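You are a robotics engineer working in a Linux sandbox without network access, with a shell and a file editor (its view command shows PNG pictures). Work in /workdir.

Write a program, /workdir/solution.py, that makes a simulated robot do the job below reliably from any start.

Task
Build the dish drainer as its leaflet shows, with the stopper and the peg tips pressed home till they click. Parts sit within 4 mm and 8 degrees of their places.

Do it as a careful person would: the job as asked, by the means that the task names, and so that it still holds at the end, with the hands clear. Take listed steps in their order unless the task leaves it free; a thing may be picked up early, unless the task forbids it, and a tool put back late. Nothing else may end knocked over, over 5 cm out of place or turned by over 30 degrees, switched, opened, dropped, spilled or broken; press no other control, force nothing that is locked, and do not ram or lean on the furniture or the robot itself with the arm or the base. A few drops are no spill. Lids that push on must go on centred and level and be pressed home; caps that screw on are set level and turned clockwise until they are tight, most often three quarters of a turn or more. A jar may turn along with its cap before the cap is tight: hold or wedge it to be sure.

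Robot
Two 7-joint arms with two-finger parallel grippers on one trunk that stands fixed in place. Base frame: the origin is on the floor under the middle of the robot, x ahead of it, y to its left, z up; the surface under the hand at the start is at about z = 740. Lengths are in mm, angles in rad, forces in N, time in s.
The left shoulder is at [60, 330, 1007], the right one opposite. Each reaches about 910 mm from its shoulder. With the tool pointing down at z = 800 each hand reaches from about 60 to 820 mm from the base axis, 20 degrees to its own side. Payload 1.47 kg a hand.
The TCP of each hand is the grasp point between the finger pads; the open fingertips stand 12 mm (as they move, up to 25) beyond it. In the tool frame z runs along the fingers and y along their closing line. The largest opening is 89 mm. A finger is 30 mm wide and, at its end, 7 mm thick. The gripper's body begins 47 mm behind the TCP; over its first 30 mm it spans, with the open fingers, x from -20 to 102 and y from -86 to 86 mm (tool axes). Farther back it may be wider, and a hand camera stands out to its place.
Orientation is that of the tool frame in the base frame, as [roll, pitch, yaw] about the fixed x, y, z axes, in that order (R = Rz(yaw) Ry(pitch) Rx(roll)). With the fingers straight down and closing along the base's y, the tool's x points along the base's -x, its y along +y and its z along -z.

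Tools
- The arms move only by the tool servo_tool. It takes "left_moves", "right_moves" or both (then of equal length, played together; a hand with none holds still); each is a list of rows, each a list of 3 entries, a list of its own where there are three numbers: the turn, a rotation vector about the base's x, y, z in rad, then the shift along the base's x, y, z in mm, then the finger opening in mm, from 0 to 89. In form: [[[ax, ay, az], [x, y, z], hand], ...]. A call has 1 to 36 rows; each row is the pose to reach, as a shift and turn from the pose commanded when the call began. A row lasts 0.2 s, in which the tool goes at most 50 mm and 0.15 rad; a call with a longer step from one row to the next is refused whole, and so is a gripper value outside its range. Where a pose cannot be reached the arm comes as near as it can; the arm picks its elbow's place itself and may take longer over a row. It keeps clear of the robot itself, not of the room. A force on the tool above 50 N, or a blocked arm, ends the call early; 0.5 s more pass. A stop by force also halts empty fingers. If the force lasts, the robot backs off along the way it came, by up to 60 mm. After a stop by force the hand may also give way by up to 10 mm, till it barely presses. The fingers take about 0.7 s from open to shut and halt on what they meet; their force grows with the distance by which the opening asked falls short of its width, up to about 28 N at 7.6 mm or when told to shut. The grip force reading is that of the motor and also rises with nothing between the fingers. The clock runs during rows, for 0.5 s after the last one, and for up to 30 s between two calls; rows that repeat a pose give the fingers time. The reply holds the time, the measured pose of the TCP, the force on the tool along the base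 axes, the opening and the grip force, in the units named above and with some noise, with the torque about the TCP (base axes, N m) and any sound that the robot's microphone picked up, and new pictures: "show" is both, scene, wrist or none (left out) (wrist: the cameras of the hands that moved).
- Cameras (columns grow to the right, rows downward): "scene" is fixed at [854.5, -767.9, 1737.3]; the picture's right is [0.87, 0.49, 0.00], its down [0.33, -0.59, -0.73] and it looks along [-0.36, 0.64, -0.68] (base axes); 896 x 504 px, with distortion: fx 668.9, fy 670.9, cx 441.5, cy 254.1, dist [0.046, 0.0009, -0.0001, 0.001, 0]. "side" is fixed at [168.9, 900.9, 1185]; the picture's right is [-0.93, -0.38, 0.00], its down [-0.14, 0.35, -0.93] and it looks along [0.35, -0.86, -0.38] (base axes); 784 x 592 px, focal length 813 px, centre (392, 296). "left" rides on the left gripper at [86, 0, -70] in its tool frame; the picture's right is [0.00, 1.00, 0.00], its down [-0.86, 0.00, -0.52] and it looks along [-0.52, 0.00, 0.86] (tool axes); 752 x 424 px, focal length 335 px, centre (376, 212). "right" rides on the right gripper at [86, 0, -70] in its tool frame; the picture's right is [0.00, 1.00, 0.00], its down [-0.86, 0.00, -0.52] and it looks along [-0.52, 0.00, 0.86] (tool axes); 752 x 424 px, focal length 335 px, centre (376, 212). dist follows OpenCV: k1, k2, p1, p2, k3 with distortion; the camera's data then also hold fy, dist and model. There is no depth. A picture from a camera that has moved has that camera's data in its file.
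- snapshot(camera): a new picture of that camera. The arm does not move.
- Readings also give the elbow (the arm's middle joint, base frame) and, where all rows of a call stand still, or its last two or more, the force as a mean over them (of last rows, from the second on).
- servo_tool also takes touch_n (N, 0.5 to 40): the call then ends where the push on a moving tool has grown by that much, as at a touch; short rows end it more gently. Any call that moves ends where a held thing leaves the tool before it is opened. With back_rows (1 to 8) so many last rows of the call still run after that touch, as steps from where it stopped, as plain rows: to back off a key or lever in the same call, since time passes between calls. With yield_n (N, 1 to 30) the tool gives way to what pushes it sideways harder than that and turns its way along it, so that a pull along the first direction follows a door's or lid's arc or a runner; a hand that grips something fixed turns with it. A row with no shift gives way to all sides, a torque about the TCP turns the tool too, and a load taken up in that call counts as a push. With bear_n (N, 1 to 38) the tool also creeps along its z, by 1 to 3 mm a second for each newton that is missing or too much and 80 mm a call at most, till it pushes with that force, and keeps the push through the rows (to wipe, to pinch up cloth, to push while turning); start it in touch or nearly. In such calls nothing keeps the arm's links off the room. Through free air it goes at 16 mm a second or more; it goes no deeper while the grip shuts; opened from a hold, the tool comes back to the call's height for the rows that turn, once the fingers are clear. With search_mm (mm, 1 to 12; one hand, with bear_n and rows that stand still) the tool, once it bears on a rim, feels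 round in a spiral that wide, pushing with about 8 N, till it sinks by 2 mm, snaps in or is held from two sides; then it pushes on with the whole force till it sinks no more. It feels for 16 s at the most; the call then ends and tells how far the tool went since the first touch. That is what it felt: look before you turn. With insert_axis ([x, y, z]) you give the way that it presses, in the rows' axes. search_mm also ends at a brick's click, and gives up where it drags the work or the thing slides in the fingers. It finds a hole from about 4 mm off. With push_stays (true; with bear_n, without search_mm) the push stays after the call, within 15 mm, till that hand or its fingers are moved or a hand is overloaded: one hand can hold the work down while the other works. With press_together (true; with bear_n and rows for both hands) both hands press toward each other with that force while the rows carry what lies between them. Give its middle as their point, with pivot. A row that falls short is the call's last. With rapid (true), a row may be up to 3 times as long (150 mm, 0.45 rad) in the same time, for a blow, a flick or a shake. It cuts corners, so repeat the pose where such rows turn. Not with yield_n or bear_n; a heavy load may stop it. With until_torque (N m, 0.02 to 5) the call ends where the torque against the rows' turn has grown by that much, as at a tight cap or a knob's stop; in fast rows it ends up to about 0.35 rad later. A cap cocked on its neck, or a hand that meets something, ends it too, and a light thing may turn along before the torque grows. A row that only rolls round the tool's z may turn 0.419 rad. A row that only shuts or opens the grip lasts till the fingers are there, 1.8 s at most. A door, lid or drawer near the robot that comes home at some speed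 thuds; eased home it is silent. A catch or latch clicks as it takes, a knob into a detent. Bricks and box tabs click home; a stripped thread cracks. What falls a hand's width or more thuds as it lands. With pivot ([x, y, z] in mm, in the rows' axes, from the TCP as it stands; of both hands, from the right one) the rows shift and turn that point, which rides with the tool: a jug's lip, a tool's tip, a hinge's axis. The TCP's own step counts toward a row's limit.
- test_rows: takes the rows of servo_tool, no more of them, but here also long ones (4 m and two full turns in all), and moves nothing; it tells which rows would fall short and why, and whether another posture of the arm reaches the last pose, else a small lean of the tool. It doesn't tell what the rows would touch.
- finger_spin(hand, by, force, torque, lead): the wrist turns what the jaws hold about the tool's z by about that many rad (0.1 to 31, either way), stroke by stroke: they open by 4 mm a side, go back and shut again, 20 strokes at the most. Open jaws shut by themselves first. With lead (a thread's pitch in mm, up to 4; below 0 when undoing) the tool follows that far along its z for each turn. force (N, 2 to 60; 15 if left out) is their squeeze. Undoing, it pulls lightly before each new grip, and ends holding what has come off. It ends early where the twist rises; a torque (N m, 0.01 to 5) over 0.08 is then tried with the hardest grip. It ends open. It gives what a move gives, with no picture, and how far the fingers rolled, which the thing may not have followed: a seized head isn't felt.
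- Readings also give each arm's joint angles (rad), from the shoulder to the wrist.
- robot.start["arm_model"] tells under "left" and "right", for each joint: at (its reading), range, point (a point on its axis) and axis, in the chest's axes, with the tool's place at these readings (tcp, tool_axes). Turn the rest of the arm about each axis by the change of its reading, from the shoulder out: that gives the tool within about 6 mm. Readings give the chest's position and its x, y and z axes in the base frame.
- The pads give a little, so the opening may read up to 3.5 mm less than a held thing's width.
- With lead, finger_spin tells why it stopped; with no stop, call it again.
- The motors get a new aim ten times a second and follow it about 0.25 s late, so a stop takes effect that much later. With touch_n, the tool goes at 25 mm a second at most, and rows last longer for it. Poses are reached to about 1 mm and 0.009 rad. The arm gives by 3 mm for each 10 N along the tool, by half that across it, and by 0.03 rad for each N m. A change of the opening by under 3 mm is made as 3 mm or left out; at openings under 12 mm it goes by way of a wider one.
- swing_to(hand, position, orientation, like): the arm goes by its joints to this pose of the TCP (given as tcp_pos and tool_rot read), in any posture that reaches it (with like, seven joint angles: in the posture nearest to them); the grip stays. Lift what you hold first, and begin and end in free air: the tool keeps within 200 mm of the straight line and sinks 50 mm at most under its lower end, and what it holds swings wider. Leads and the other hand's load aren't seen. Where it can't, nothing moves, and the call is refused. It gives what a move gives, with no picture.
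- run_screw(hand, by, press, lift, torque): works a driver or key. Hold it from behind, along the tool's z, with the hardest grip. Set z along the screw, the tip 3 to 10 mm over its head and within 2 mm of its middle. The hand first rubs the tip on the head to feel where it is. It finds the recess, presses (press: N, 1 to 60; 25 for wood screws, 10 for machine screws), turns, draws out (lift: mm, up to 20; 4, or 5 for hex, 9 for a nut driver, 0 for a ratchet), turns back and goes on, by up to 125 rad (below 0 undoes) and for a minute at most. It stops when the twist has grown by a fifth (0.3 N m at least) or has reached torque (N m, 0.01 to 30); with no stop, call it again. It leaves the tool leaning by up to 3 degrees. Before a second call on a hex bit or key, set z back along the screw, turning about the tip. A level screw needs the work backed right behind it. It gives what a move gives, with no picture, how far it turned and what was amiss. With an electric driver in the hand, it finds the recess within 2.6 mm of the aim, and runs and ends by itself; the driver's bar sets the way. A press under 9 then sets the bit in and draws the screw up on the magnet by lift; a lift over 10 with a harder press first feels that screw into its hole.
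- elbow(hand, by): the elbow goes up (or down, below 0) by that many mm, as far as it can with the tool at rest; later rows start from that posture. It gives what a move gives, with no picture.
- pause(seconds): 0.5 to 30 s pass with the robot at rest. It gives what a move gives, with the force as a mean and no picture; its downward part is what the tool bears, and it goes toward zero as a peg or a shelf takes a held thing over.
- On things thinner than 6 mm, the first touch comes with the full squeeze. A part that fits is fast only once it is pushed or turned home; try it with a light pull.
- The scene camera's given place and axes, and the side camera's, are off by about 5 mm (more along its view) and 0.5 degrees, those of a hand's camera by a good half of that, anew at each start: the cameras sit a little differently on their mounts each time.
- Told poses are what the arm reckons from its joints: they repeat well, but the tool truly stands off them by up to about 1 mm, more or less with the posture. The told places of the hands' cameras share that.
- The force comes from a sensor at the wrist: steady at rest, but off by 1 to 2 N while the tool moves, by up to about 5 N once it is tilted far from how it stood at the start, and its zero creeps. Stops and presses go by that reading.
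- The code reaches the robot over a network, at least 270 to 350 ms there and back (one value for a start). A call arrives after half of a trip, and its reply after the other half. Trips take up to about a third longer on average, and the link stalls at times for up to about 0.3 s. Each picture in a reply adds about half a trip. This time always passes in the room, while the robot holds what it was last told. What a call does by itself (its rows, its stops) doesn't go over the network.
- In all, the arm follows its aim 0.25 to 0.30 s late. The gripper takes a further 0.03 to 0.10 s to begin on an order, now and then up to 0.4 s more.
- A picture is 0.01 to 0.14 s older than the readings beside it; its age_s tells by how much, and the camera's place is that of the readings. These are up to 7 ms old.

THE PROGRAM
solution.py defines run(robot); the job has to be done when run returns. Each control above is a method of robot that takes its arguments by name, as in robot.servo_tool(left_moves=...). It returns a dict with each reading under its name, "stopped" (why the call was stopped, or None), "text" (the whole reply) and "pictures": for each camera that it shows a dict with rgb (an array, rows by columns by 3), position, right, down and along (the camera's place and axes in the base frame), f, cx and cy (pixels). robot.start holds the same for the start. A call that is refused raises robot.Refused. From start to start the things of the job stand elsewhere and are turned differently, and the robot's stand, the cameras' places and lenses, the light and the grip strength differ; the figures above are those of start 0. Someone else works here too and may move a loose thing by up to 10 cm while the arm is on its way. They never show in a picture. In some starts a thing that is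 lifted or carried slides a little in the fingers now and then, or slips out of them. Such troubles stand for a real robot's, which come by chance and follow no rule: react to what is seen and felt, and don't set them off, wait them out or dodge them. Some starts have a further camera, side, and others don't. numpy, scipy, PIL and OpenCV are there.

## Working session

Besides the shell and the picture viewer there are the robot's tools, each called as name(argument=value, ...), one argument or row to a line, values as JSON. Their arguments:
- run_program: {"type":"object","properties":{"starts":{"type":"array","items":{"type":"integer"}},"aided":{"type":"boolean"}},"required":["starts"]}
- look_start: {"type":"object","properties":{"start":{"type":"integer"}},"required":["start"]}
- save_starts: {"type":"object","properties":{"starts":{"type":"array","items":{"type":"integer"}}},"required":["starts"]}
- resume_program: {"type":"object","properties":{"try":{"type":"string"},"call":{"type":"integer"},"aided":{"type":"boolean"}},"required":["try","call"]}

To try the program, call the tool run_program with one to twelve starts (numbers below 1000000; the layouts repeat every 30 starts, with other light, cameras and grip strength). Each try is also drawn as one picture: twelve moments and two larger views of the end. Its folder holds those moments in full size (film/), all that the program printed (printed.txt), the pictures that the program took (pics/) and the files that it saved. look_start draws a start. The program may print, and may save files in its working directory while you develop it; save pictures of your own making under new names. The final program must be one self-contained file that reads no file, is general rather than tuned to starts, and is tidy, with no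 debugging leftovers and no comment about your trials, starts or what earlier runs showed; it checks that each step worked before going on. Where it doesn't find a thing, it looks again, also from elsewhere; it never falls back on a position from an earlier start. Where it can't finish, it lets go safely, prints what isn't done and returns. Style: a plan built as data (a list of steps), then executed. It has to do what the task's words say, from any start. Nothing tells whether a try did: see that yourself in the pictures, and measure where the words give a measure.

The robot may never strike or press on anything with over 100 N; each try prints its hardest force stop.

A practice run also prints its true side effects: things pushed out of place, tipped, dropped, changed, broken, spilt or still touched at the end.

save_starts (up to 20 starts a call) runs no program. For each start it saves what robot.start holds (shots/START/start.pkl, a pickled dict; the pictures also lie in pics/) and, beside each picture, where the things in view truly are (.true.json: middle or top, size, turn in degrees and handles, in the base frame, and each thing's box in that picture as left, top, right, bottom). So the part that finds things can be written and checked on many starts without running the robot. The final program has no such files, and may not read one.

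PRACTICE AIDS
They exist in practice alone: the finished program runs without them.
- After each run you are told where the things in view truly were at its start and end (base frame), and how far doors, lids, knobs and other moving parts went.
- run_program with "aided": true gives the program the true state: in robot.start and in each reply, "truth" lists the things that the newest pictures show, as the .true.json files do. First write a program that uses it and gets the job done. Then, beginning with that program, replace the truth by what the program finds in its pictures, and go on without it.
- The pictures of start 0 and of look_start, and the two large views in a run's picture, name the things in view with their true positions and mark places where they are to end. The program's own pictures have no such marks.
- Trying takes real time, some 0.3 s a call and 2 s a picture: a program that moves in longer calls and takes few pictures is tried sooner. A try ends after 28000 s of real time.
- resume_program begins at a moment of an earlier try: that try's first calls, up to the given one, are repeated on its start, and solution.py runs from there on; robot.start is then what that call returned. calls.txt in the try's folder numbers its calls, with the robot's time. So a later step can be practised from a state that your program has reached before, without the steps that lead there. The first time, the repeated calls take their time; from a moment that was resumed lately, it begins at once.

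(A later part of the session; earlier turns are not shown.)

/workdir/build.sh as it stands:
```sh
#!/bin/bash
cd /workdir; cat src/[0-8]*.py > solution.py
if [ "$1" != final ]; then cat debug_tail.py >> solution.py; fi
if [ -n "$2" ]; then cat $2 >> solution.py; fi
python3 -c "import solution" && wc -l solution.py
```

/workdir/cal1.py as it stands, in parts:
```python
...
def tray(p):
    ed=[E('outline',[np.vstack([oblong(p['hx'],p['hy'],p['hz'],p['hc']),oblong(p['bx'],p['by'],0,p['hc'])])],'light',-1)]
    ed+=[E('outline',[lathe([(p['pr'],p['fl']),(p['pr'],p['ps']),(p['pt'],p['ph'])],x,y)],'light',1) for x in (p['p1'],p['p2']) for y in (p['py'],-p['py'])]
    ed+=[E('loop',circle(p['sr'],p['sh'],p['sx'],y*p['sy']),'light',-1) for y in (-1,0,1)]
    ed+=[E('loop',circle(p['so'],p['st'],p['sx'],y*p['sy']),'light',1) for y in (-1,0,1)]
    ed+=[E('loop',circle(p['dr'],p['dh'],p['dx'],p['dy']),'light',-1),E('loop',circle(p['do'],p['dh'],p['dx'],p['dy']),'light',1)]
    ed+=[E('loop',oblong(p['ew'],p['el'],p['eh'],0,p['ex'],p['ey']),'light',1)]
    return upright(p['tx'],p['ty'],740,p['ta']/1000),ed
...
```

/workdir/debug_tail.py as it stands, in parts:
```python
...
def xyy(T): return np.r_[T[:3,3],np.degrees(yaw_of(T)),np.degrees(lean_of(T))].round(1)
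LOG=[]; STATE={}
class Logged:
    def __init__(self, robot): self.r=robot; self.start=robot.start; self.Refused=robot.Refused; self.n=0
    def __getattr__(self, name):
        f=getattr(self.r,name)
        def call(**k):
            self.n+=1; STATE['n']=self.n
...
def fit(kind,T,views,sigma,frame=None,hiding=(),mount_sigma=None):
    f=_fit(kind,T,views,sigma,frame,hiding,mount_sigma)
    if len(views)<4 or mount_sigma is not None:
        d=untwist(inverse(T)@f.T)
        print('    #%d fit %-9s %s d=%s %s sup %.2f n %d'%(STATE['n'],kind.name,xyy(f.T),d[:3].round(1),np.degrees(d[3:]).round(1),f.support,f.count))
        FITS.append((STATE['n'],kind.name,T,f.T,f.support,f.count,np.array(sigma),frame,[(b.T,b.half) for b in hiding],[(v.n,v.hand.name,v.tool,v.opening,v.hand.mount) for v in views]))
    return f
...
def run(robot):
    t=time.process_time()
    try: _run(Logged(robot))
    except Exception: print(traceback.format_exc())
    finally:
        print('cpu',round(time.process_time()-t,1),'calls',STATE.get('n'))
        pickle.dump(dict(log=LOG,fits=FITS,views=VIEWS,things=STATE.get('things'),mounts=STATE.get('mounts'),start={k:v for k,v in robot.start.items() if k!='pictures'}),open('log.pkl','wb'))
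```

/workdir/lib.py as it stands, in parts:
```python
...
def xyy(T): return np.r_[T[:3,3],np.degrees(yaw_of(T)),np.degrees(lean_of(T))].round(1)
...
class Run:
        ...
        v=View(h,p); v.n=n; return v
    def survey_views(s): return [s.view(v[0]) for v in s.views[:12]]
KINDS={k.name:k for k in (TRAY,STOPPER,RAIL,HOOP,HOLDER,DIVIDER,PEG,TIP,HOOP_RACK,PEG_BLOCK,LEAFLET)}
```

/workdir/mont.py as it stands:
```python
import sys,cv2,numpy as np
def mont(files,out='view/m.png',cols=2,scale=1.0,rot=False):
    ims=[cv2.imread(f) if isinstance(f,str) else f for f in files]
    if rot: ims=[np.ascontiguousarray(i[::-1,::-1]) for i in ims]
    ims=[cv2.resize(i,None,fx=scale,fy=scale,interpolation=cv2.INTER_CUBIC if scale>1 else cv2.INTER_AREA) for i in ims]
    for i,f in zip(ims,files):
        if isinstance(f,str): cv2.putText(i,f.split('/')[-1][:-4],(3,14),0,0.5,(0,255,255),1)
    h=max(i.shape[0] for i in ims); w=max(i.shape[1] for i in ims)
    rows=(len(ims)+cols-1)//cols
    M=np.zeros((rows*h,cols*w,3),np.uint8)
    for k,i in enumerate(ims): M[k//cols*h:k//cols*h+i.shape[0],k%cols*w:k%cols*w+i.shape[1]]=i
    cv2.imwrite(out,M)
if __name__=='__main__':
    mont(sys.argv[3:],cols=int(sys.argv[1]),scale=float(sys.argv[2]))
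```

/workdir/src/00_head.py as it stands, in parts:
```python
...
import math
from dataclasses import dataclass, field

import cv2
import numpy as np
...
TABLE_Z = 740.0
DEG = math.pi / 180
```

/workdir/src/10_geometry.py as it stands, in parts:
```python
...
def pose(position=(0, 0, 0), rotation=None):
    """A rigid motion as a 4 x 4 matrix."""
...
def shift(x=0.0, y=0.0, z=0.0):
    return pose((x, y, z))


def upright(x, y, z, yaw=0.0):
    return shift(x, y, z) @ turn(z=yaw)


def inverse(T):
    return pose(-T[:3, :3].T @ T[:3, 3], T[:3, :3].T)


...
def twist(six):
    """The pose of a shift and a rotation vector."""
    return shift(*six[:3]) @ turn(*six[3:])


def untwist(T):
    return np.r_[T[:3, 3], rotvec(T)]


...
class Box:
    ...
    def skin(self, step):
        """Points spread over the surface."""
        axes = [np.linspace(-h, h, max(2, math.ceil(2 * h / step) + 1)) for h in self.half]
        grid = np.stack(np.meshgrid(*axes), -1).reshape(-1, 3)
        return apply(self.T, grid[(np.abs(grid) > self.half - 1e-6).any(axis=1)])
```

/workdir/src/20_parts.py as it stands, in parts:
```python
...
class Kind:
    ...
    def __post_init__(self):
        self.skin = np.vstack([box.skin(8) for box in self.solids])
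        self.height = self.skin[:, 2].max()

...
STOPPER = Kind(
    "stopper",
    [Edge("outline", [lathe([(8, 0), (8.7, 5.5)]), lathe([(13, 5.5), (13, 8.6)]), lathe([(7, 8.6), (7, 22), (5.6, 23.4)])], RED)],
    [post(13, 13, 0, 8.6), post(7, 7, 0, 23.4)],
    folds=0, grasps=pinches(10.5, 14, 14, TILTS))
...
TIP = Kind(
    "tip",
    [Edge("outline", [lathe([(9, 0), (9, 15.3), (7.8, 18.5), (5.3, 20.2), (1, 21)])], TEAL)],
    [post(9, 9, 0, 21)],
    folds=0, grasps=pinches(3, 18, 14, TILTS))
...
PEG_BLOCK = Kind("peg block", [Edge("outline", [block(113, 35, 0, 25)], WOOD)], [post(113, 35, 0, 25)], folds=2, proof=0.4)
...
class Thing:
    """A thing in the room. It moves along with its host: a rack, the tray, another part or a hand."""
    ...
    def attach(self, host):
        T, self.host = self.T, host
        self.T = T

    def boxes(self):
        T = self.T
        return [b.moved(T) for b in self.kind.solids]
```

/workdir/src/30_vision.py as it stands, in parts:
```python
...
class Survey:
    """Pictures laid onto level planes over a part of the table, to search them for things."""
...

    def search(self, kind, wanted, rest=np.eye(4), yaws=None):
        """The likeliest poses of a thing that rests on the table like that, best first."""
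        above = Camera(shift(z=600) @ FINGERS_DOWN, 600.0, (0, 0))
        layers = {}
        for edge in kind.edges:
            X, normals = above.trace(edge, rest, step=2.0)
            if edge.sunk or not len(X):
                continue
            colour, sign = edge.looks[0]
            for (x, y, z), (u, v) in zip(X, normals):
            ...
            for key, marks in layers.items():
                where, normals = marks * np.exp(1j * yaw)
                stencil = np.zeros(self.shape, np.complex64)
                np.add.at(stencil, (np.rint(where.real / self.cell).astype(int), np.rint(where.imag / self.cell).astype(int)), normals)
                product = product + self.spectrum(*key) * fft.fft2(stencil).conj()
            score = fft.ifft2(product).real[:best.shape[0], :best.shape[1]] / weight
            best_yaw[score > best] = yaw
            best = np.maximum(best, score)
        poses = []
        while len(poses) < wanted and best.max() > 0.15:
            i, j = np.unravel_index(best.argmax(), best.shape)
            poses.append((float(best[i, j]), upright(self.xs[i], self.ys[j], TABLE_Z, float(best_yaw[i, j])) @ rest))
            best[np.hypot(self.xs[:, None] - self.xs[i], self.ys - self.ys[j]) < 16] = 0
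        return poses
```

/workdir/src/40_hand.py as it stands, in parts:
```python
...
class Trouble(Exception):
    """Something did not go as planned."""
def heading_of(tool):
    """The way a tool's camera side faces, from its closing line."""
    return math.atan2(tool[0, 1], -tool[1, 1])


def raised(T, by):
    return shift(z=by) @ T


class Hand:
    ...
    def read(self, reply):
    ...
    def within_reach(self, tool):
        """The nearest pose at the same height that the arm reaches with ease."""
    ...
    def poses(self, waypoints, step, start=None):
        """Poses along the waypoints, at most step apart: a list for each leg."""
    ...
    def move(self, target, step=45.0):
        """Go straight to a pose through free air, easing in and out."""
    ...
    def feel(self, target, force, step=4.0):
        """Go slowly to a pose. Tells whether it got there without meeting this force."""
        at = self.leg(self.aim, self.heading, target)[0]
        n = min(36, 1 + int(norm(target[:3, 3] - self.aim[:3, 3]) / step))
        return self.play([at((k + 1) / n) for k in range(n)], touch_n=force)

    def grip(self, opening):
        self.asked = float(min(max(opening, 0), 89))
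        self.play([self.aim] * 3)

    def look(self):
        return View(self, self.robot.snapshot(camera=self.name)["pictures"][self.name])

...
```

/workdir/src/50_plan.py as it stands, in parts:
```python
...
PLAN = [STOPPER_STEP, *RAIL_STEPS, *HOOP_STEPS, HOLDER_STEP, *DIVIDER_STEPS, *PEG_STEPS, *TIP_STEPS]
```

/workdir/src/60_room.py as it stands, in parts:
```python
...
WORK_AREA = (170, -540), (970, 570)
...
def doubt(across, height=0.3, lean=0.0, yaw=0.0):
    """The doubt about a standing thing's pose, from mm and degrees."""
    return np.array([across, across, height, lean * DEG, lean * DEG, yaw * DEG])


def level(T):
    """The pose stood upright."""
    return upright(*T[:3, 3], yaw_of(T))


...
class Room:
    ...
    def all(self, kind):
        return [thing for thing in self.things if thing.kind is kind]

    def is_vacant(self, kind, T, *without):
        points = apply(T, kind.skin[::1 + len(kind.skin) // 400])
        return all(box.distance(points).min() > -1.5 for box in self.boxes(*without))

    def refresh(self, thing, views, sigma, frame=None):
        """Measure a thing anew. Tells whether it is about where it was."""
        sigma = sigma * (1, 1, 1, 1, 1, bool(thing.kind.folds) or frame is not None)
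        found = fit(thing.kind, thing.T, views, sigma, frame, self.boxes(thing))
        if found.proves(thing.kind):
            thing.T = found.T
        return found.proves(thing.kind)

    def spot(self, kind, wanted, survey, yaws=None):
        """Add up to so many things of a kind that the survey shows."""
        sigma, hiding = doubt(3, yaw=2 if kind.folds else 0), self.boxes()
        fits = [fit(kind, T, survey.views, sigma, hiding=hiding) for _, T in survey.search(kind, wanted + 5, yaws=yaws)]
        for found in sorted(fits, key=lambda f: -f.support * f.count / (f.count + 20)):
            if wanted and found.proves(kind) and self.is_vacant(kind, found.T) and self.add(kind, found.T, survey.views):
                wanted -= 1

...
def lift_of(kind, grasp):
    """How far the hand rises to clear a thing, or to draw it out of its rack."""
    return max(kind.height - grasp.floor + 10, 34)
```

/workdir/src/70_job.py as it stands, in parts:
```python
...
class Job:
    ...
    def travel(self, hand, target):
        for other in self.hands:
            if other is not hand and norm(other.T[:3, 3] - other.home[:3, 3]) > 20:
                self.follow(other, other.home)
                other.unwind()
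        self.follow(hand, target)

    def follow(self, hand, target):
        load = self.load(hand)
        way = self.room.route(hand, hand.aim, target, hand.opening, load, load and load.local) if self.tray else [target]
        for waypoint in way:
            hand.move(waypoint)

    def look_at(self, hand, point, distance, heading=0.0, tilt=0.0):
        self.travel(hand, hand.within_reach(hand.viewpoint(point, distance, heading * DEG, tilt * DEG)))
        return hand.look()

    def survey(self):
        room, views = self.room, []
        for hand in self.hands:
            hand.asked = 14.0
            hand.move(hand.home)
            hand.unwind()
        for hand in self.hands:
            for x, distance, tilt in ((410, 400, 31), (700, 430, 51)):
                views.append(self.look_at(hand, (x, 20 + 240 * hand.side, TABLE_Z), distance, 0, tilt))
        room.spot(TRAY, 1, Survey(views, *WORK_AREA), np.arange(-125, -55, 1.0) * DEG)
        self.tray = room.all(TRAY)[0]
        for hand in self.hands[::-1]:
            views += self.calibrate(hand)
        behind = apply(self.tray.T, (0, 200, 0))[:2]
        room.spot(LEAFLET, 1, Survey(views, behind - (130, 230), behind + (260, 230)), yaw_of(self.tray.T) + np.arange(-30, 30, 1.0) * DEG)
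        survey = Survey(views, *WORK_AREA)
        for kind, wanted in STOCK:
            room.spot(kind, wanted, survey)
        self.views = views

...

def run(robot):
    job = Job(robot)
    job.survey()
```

View /workdir/view/m.png

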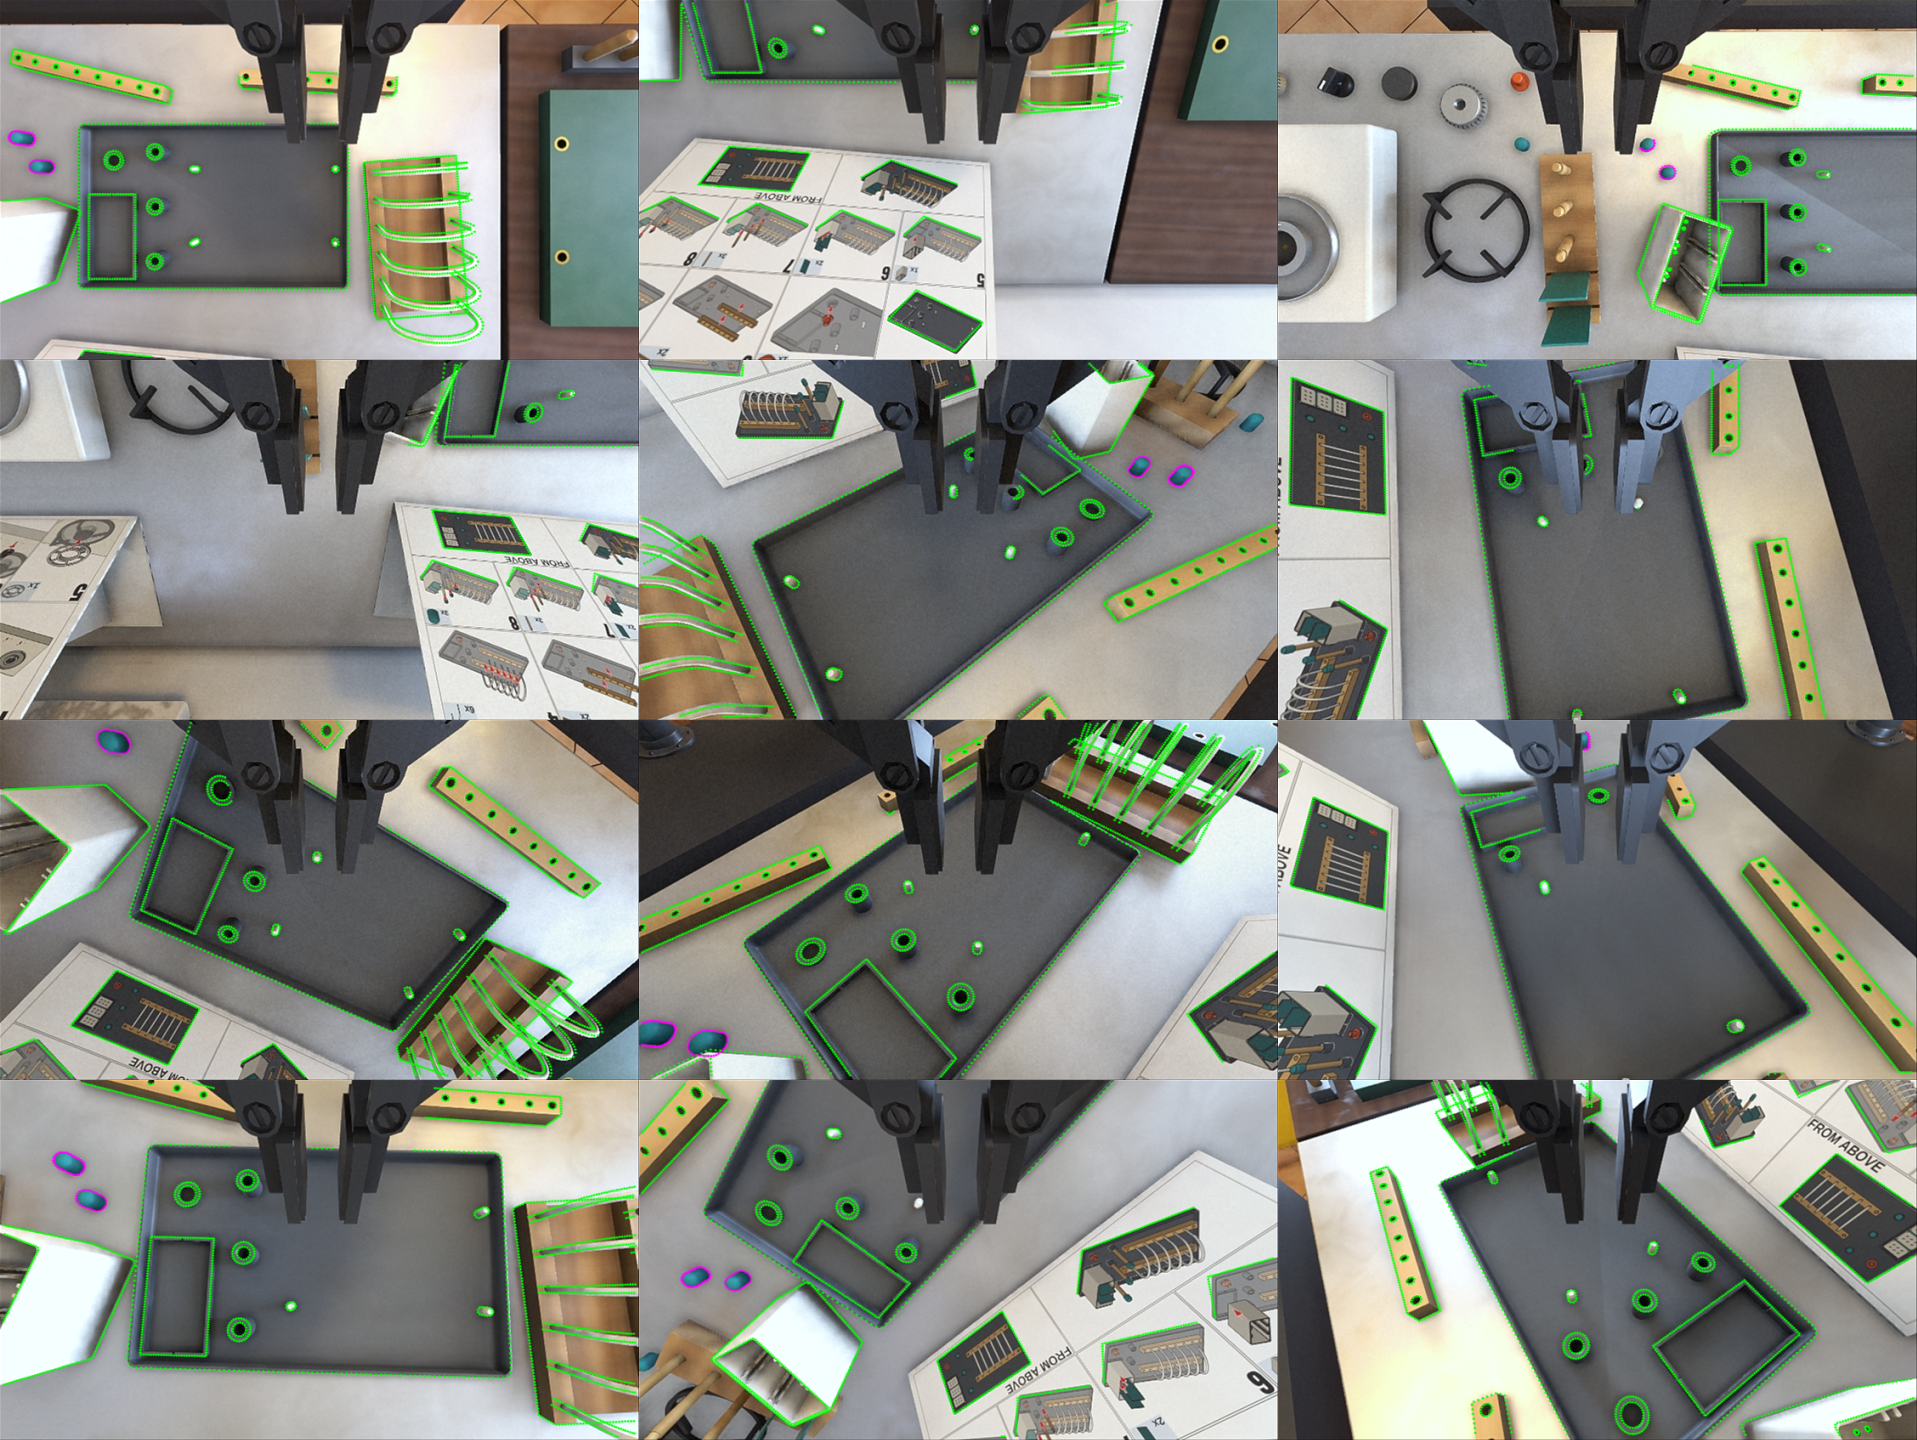

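```bash
cd /workdir; cat > t2.py <<'E'
from lib import *
for name in sys.argv[1:]:
  r=Run(name); vs=r.survey_views()
  room=Room(); room.things=[Thing(KINDS[n],T) for n,T in r.things if n in('tray','leaflet','rail','holder')]
  S=Survey(vs,*WORK_AREA)
  for k in (PEG_BLOCK,STOPPER,TIP):
    t=time.time(); res=S.search(k,6); t=time.time()-t; print(k.name,round(t,1))
    for s,T in res:
        f=fit(k,T,vs,doubt(3,yaw=2 if k.folds else 0),hiding=room.boxes()); 
        print('   ',round(s,2),xyy(T),'->',xyy(f.T),round(f.support,2),f.count,room.is_vacant(k,f.T), [(round(g.support,2),g.count) for g in (fit(k,f.T,[v],doubt(.5),hiding=room.boxes()) for v in vs) if g.count])
E
python3 t2.py 007_start0 007_start25
```

```text
peg block 0.6
    0.53 [307.5 247.5 740.   87.4   0. ] -> [310.3 242.6 738.7  86.8   0. ] 0.28 885 False [(0.3, 66), (0.36, 45), (0.15, 67), (0.65, 101), (0.46, 194), (0.34, 38), (0.61, 120), (0.46, 121), (0.42, 144)]
    0.51 [307.5 230.  740.   87.4   0. ] -> [310.7 229.2 739.3  86.7   0. ] 0.25 920 False [(0.21, 54), (0.36, 48), (0.16, 78), (0.63, 106), (0.44, 184), (0.36, 43), (0.51, 148), (0.41, 115), (0.39, 148)]
    0.5 [307.5 265.  740.   87.4   0. ] -> [311.6 261.  738.8  86.5   0. ] 0.29 853 False [(0.24, 69), (0.5, 39), (0.27, 53), (0.73, 92), (0.34, 219), (0.54, 24), (0.62, 107), (0.43, 114), (0.41, 139)]
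    0.5 [307.5 182.5 740.   89.8   0. ] -> [308.6 182.  739.6  86.8   0. ] 0.2 969 False [(0.18, 57), (0.3, 62), (0.14, 116), (0.44, 150), (0.43, 160), (0.14, 57), (0.47, 144), (0.45, 54), (0.06, 7), (0.28, 171)]
    0.49 [307.5 207.5 740.   87.4   0. ] -> [309.4 206.3 739.3  86.6   0. ] 0.25 923 False [(0.23, 49), (0.38, 56), (0.13, 96), (0.58, 117), (0.43, 171), (0.27, 48), (0.46, 159), (0.51, 74), (0.33, 159)]
    0.49 [305.  152.5 740.   89.8   0. ] -> [307.9 150.9 739.8  89.1   0. ] 0.18 966 False [(0.09, 81), (0.3, 61), (0.24, 140), (0.21, 148), (0.33, 164), (0.09, 56), (0.19, 112), (0.12, 42), (0.04, 20), (0.13, 142)]
stopper 0.3
    0.34 [195. 400. 740.   0.   0.] -> [201.5 402.7 740.    0.    0. ] 0.09 40 True [(0.03, 9), (0.13, 31)]
    0.34 [192.5 557.5 740.    0.    0. ] -> [190.9 557.5 740.   -0.    0. ] 0.18 34 True [(0.15, 21), (0.23, 13)]
    0.31 [195. 505. 740.   0.   0.] -> [195.8 508.3 740.    0.    0. ] 0.27 38 True [(0.32, 22), (0.16, 17)]
    0.28 [190.  527.5 740.    0.    0. ] -> [190.5 528.8 740.    0.    0. ] 0.23 34 True [(0.21, 21), (0.28, 12)]
    0.26 [ 272.5 -332.5  740.     0.     0. ] -> [ 271.2 -329.   740.     0.     0. ] 0.97 4 True [(0.98, 4)]
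    0.25 [527.5 402.5 740.    0.    0. ] -> [527.3 398.2 740.    0.    0. ] 0.13 137 True [(0.11, 19), (0.02, 21), (0.32, 19), (0.2, 20), (0.21, 24), (0.02, 34)]
tip 0.1
    0.89 [ 360. -150.  740.    0.    0.] -> [ 358.5 -154.   740.     0.     0. ] 0.91 164 True [(0.91, 26), (0.87, 9), (0.92, 27), (0.92, 31), (0.75, 9), (0.91, 32), (0.9, 29)]
    0.87 [ 397.5 -122.5  740.     0.     0. ] -> [ 398.  -125.9  740.2   -0.     0. ] 0.9 188 True [(0.88, 25), (0.67, 18), (0.89, 25), (0.91, 35), (0.91, 27), (0.9, 31), (0.9, 27)]
    0.85 [ 357.5 -322.5  740.     0.     0. ] -> [ 357.1 -325.7  740.    -0.     0. ] 0.77 63 True [(0.73, 18), (0.86, 26), (0.54, 19)]
    0.48 [ 352.5 -287.5  740.     0.     0. ] -> [ 354.4 -287.3  740.    -0.     0. ] 0.11 58 True [(0.0, 6), (0.15, 26), (0.11, 28)]
    0.38 [ 622.5 -287.5  740.     0.     0. ] -> [ 615.2 -284.   740.    -0.     0. ] 0.15 59 True [(0.27, 21), (0.02, 21), (0.16, 17)]
    0.28 [ 565. -290.  740.    0.    0.] -> [ 563.4 -288.5  740.    -0.     0. ] 0.39 21 True [(0.38, 19)]
peg block 0.5
    0.52 [ 745.  -285.   740.     2.4    0. ] -> [ 745.3 -283.8  739.9    0.8    0. ] 0.61 366 True [(0.55, 22), (0.7, 34), (0.8, 125), (0.65, 31), (0.79, 23), (0.62, 50), (0.51, 54), (0.74, 29)]
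    0.43 [497.5 235.  740.   80.1   0. ] -> [499.7 232.9 739.   79.7   0. ] 0.19 1119 False [(0.1, 115), (0.02, 38), (0.3, 77), (0.03, 41), (0.05, 32), (0.47, 162), (0.37, 206), (0.46, 32), (0.47, 103), (0.46, 133), (0.08, 4), (0.31, 169)]
    0.4 [500.  252.5 740.   80.1   0. ] -> [503.1 251.3 739.   79.5   0. ] 0.21 1029 False [(0.11, 115), (0.03, 31), (0.39, 67), (0.06, 38), (0.03, 21), (0.51, 136), (0.38, 199), (0.89, 16), (0.57, 86), (0.4, 149), (0.07, 4), (0.36, 150)]
    0.4 [ 720.  -285.   740.     2.4    0. ] -> [ 721.9 -284.   739.9    0.9    0. ] 0.38 365 True [(0.59, 14), (0.17, 47), (0.65, 121), (0.14, 42), (0.43, 9), (0.33, 49), (0.52, 40), (0.67, 2), (0.18, 42)]
    0.39 [480.  -62.5 740.   97.1   0. ] -> [477.5 -60.3 739.9  95.9   0. ] 0.17 1123 False [(0.39, 153), (0.04, 16), (0.38, 170), (0.06, 18), (0.04, 146), (0.02, 70), (0.14, 212), (0.02, 66), (0.27, 80), (0.04, 150), (0.03, 41)]
    0.39 [495.  217.5 740.   80.1   0. ] -> [497.3 218.7 739.1  79.8   0. ] 0.18 1165 False [(0.06, 120), (0.02, 41), (0.25, 85), (0.04, 44), (0.05, 42), (0.45, 173), (0.44, 181), (0.3, 48), (0.44, 115), (0.48, 123), (0.03, 13), (0.29, 176)]
stopper 0.3
    0.86 [ 562.5 -215.   740.     0.     0. ] -> [ 563.5 -218.2  740.4    0.     0. ] 0.81 170 True [(0.83, 20), (0.94, 22), (0.9, 22), (0.95, 37), (0.89, 16), (0.95, 30), (0.95, 23)]
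    0.3 [710. 370. 740.   0.   0.] -> [708.6 372.4 740.    0.    0. ] 0.15 101 True [(0.21, 17), (0.11, 23), (0.17, 22), (0.27, 22), (0.01, 16)]
    0.3 [662.5 377.5 740.    0.    0. ] -> [661.6 377.7 740.   -0.    0. ] 0.19 95 True [(0.04, 11), (0.22, 19), (0.14, 24), (0.21, 21), (0.29, 19)]
    0.27 [ 562.5 -232.5  740.     0.     0. ] -> [ 563.7 -218.4  740.2    0.     0. ] 0.8 170 True [(0.79, 20), (0.95, 22), (0.9, 22), (0.95, 37), (0.85, 16), (0.95, 30), (0.93, 23)]
    0.27 [755. 365. 740.   0.   0.] -> [755.1 367.8 740.   -0.    0. ] 0.18 104 True [(0.23, 17), (0.11, 23), (0.29, 23), (0.24, 25), (0.01, 16)]
    0.25 [617.5 385.  740.    0.    0. ] -> [615.5 383.8 740.   -0.    0. ] 0.15 111 True [(0.01, 22), (0.17, 21), (0.15, 27), (0.02, 6), (0.25, 14), (0.27, 21)]
tip 0.1
    0.84 [515. 115. 740.   0.   0.] -> [514.5 114.6 740.1  -0.    0. ] 0.78 215 True [(0.92, 20), (0.89, 22), (0.33, 24), (0.38, 27), (0.9, 29), (0.83, 26), (0.85, 12), (0.94, 27), (0.71, 28)]
    0.81 [ 892.5 -130.   740.     0.     0. ] -> [ 895.6 -132.9  740.    -0.     0. ] 0.6 131 True [(0.7, 20), (0.61, 16), (0.38, 33), (0.46, 22), (0.74, 21), (0.59, 6), (0.83, 13)]
    0.78 [430. -90. 740.   0.   0.] -> [429.4 -90.5 739.9   0.    0. ] 0.81 147 True [(0.95, 24), (0.49, 18), (0.88, 31), (0.91, 31), (0.95, 12), (0.92, 31)]
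    0.37 [ 852.5 -322.5  740.     0.     0. ] -> [ 841.4 -320.2  740.    -0.     0. ] 0.2 41 True [(0.1, 17), (0.18, 5), (0.31, 21)]
    0.29 [ 840.  -312.5  740.     0.     0. ] -> [ 838.8 -314.8  740.     0.     0. ] 0.31 43 True [(0.37, 17), (0.07, 5), (0.3, 21)]
    0.29 [ 917.5 -322.5  740.     0.     0. ] -> [ 919.8 -322.8  740.     0.     0. ] 0.12 54 True [(0.4, 16), (0.01, 15), (0.0, 23)]
```

```bash
cd /workdir; python3 - <<'E'
s=open('src/20_parts.py').read()
s=s.replace("self.skin = np.vstack([box.skin(8) for box in self.solids])","self.skin = np.vstack([box.T[:3, 3] for box in self.solids] + [box.skin(8) for box in self.solids])")
open('src/20_parts.py','w').write(s)
s=open('src/30_vision.py').read()
s=s.replace('''    def search(self, kind, wanted, rest=np.eye(4), yaws=None):
        """The likeliest poses of a thing that rests on the table like that, best first."""''','''    def search(self, kind, rest=np.eye(4), yaws=None):
        """Yields the likeliest poses of a thing that rests on the table like that, best first."""''')
s=s.replace('''        poses = []
        while len(poses) < wanted and best.max() > 0.15:
            i, j = np.unravel_index(best.argmax(), best.shape)
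            poses.append((float(best[i, j]), upright(self.xs[i], self.ys[j], TABLE_Z, float(best_yaw[i, j])) @ rest))
            best[np.hypot(self.xs[:, None] - self.xs[i], self.ys - self.ys[j]) < 16] = 0
        return poses
''','''        while best.max() > 0.15:
            i, j = np.unravel_index(best.argmax(), best.shape)
            yield upright(self.xs[i], self.ys[j], TABLE_Z, float(best_yaw[i, j])) @ rest
            best[np.hypot(self.xs[:, None] - self.xs[i], self.ys - self.ys[j]) < 16] = 0
''')
open('src/30_vision.py','w').write(s)
s=open('src/00_head.py').read()
s=s.replace("from dataclasses import dataclass, field\n","from dataclasses import dataclass, field\nfrom itertools import islice\n")
open('src/00_head.py','w').write(s)
s=open('src/60_room.py').read()
s=s.replace('''        fits = [fit(kind, T, survey.views, sigma, hiding=hiding) for _, T in survey.search(kind, wanted + 5, yaws=yaws)]
''','''        likely = (T for T in islice(survey.search(kind, yaws=yaws), 80) if self.is_vacant(kind, T))
        fits = [fit(kind, T, survey.views, sigma, hiding=hiding) for T in islice(likely, wanted + 4)]
''')
open('src/60_room.py','w').write(s)
s=open('src/70_job.py').read()
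s=s.replace('''            for x, distance, tilt in ((410, 400, 31), (700, 430, 51)):
                views.append(self.look_at(hand, (x, 20 + 240 * hand.side, TABLE_Z), distance, 0, tilt))''','''            for x, y, distance, tilt in ((400, 370, 400, 31), (400, 150, 400, 31), (700, 130, 430, 51), (700, 340, 430, 51)):
                views.append(self.look_at(hand, (x, y * hand.side, TABLE_Z), distance, 0, tilt))''')
s=s.replace("hand.aim, target, hand.opening, load,","hand.aim, target, max(hand.opening, hand.asked), load,")
s=s[:s.index("\n\ndef run(robot):")]+'''
    def goal(self, step):
        """The place of a step's part, going by the parts that it rests on."""
        nominal = self.tray.T @ step.place
        offs = [untwist(inverse(nominal) @ self.placed[under].T @ inverse(under.place) @ step.place) for under in step.on]
        return nominal @ twist(np.mean(offs, axis=0)) if offs else nominal

    def confirm(self, thing, view):
        if thing.host:
            self.room.refresh(thing.host, [view], doubt(1, yaw=0.3))
        if not self.room.refresh(thing, [view], doubt(1, lean=1.5, yaw=1) if thing.host else doubt(2, yaw=1.5)):
            raise Trouble(f"the {thing.kind.name} is not where it was")

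    def pick(self, step):
        loose = [thing for thing in self.room.all(step.kind) if thing not in self.placed.values()]
        thing = min(loose, key=lambda t: t.T[0, 3])
        handling = self.room.handling(self.hands, thing, self.goal(step), step.entry)
        hand, grasp, lift = handling.hand, handling.grasp, lift_of(step.kind, handling.grasp)
        thing.T = thing.T @ handling.pick

        def tool():
            return pose((thing.T @ grasp.tool)[:3, 3], (level(thing.T) @ grasp.tool)[:3, :3])

        print("  pick", hand.name, step.kind.grasps.index(grasp) if False else [g is grasp for g in step.kind.grasps].index(True), round(handling.cost, 1), round(math.degrees(heading_of(tool()))))
        hand.asked = grasp.opening
        self.travel(hand, hand.within_reach(raised(tool(), max(lift, 60))))
        self.confirm(thing, hand.look())
        hand.move(raised(tool(), lift))
        if not hand.feel(tool(), 6):
            raise Trouble("the fingers met something")
        self.confirm(thing, hand.look())
        hand.grip(grasp.width - 8)
        print("  gripped", hand.opening, hand.force)
        if not grasp.width - 4 < hand.opening < grasp.width + 1.5:
            raise Trouble("the fingers did not close on it")
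        thing.host, thing.local = hand, inverse(grasp.tool)
        if not hand.feel(raised(hand.aim, lift), 15):
            raise Trouble("it does not come free")
        self.check_hold(thing, hand.look())
        return thing, handling

    def check_hold(self, thing, view):
        sigma = np.array([1.5, 0.4, 1.5, 0.4 * DEG, 2 * DEG, 0.4 * DEG])
        if not self.room.refresh(thing, [view], sigma, view.tool):
            raise Trouble("it is not in the fingers")

    def measure(self, step, hand, thing):
        view = hand.look()
        self.check_hold(thing, view)
        self.room.refresh(self.tray, [view], doubt(1, 0.2, yaw=0.2))
        for under in step.on:
            self.room.refresh(self.placed[under], [view], doubt(0.4, 0.3, 0.5, 0.2))

    def insert(self, step, thing, handling):
        hand, grasp = handling.hand, handling.grasp

        def tool(height):
            return raised(self.goal(step) @ handling.place @ inverse(thing.local), height)

        def height():
            return thing.T[2, 3] - self.goal(step)[2, 3]

        heading = heading_of(tool(0))
        back = 15 if step.kind.height < 30 and not step.kind.folds else 0
        self.travel(hand, shift(-back * math.cos(heading), -back * math.sin(heading)) @ tool(step.entry + 25))
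        self.measure(step, hand, thing)
        hand.move(tool(step.entry + 4))
        self.measure(step, hand, thing)
        hand.move(tool(step.entry + 2.5))
        hand.feel(tool(-6), 8, step=3)
        print("  touch at", round(height(), 1), "entry", step.entry, hand.force, (inverse(self.goal(step)) @ thing.T)[:2, 3].round(1))
        hand.feel(tool(-14), step.press, step=3)
        print("  pressed to", round(height(), 1), hand.force, hand.clicked)
        self.check_hold(thing, hand.look())
        print("  seen at", round(height(), 1))
        hand.grip(grasp.opening)
        self.placed[step] = thing
        thing.attach(self.tray)
        thing.T = thing.T @ inverse(handling.place)
        hand.move(raised(hand.aim, lift_of(step.kind, grasp)))
        view = hand.look()
        self.room.refresh(thing, [view], doubt(0.7, 1.5, 1.5, 1))
        off = untwist(inverse(self.goal(step)) @ thing.T)
        print("  rests", off[:3].round(1), np.degrees(off[3:]).round(1))


def run(robot):
    job = Job(robot)
    job.survey()
    for step in PLAN:
        print(step.words)
        job.insert(step, *job.pick(step))
'''
open('src/70_job.py','w').write(s)
s=open('debug_tail.py').read()
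s=s.replace("LOG=[]; STATE={}","""LOG=[]; STATE={}
import builtins
LINES=[]
def print(*a,**k):
    LINES.append(' '.join(str(x) for x in a))
""")
s=s.replace("        pickle.dump(dict(log","        open('out.txt','w').write('\\n'.join(LINES)+'\\n'); builtins.print('\\n'.join(l[:150] for l in LINES[-3:]))\n        pickle.dump(dict(log")
open('debug_tail.py','w').write(s)
s=open('lib.py').read()
s=s.replace("s.views[:12]","s.views[:16]")
open('lib.py','w').write(s)
E
./build.sh
```

```text
1220 solution.py
```

run_program(
  starts=[0],
)

```text
start 0: the program ran to its end; ended at 346 s after 169 calls; force stops 0; side effects: none; picture: runs/008_start0/film.png
truly, at the start (base frame, mm): bamboo rail middle [284.0, 254.0, 750.0], turned -93.0 degrees; bamboo rail middle [276.0, -55.0, 750.0], turned -104.0 degrees; plate hoop middle [405.0, 379.0, 794.0], turned 4.0 degrees; plate hoop middle [441.0, 381.0, 794.0], turned 4.0 degrees; plate hoop middle [477.0, 384.0, 794.0], turned 4.0 degrees; plate hoop middle [513.0, 387.0, 794.0], turned 4.0 degrees; plate hoop middle [549.0, 389.0, 794.0], turned 4.0 degrees; plate hoop middle [585.0, 392.0, 794.0], turned 4.0 degrees; glass peg middle [485.0, -259.0, 801.0], turned 93.0 degrees; glass peg middle [440.0, -261.0, 801.0], turned 93.0 degrees; glass peg middle [395.0, -264.0, 801.0], turned 93.0 degrees; cream cutlery holder middle [502.0, -124.0, 790.0], turned -109.0 degrees; divider middle [529.0, -257.0, 800.0], turned -87.0 degrees; divider middle [574.0, -255.0, 800.0], turned -87.0 degrees; peg tip middle [358.0, -327.0, 750.0], turned -158.0 degrees; peg tip middle [360.0, -154.0, 750.0], turned -176.0 degrees
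truly, at the end (base frame, mm): bamboo rail middle [401.0, 183.0, 755.0], turned -90.0 degrees; bamboo rail middle [500.0, 183.0, 755.0], turned -90.0 degrees; plate hoop middle [450.0, 256.0, 795.0], turned -91.0 degrees; plate hoop middle [450.0, 224.0, 795.0], turned -90.0 degrees; plate hoop middle [478.0, 384.0, 794.0], turned 4.0 degrees; plate hoop middle [514.0, 386.0, 794.0], turned 4.0 degrees; plate hoop middle [550.0, 389.0, 794.0], turned 4.0 degrees; plate hoop middle [586.0, 391.0, 794.0], turned 4.0 degrees; glass peg middle [485.0, -259.0, 801.0], turned 93.0 degrees; glass peg middle [440.0, -261.0, 801.0], turned 93.0 degrees; glass peg middle [395.0, -264.0, 801.0], turned 93.0 degrees; cream cutlery holder middle [502.0, -124.0, 790.0], turned -109.0 degrees; divider middle [529.0, -257.0, 800.0], turned -87.0 degrees; divider middle [574.0, -255.0, 800.0], turned -87.0 degrees; peg tip middle [358.0, -327.0, 750.0], turned -158.0 degrees; peg tip middle [360.0, -154.0, 750.0], turned -176.0 degrees
hoop 3 in the rails
Traceback (most recent call last):
  File "solution.py", line 1215, in run
    try: _run(Logged(robot))
         ~~~~^^^^^^^^^^^^^^^
  File "solution.
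cpu 28.8 calls 169
```

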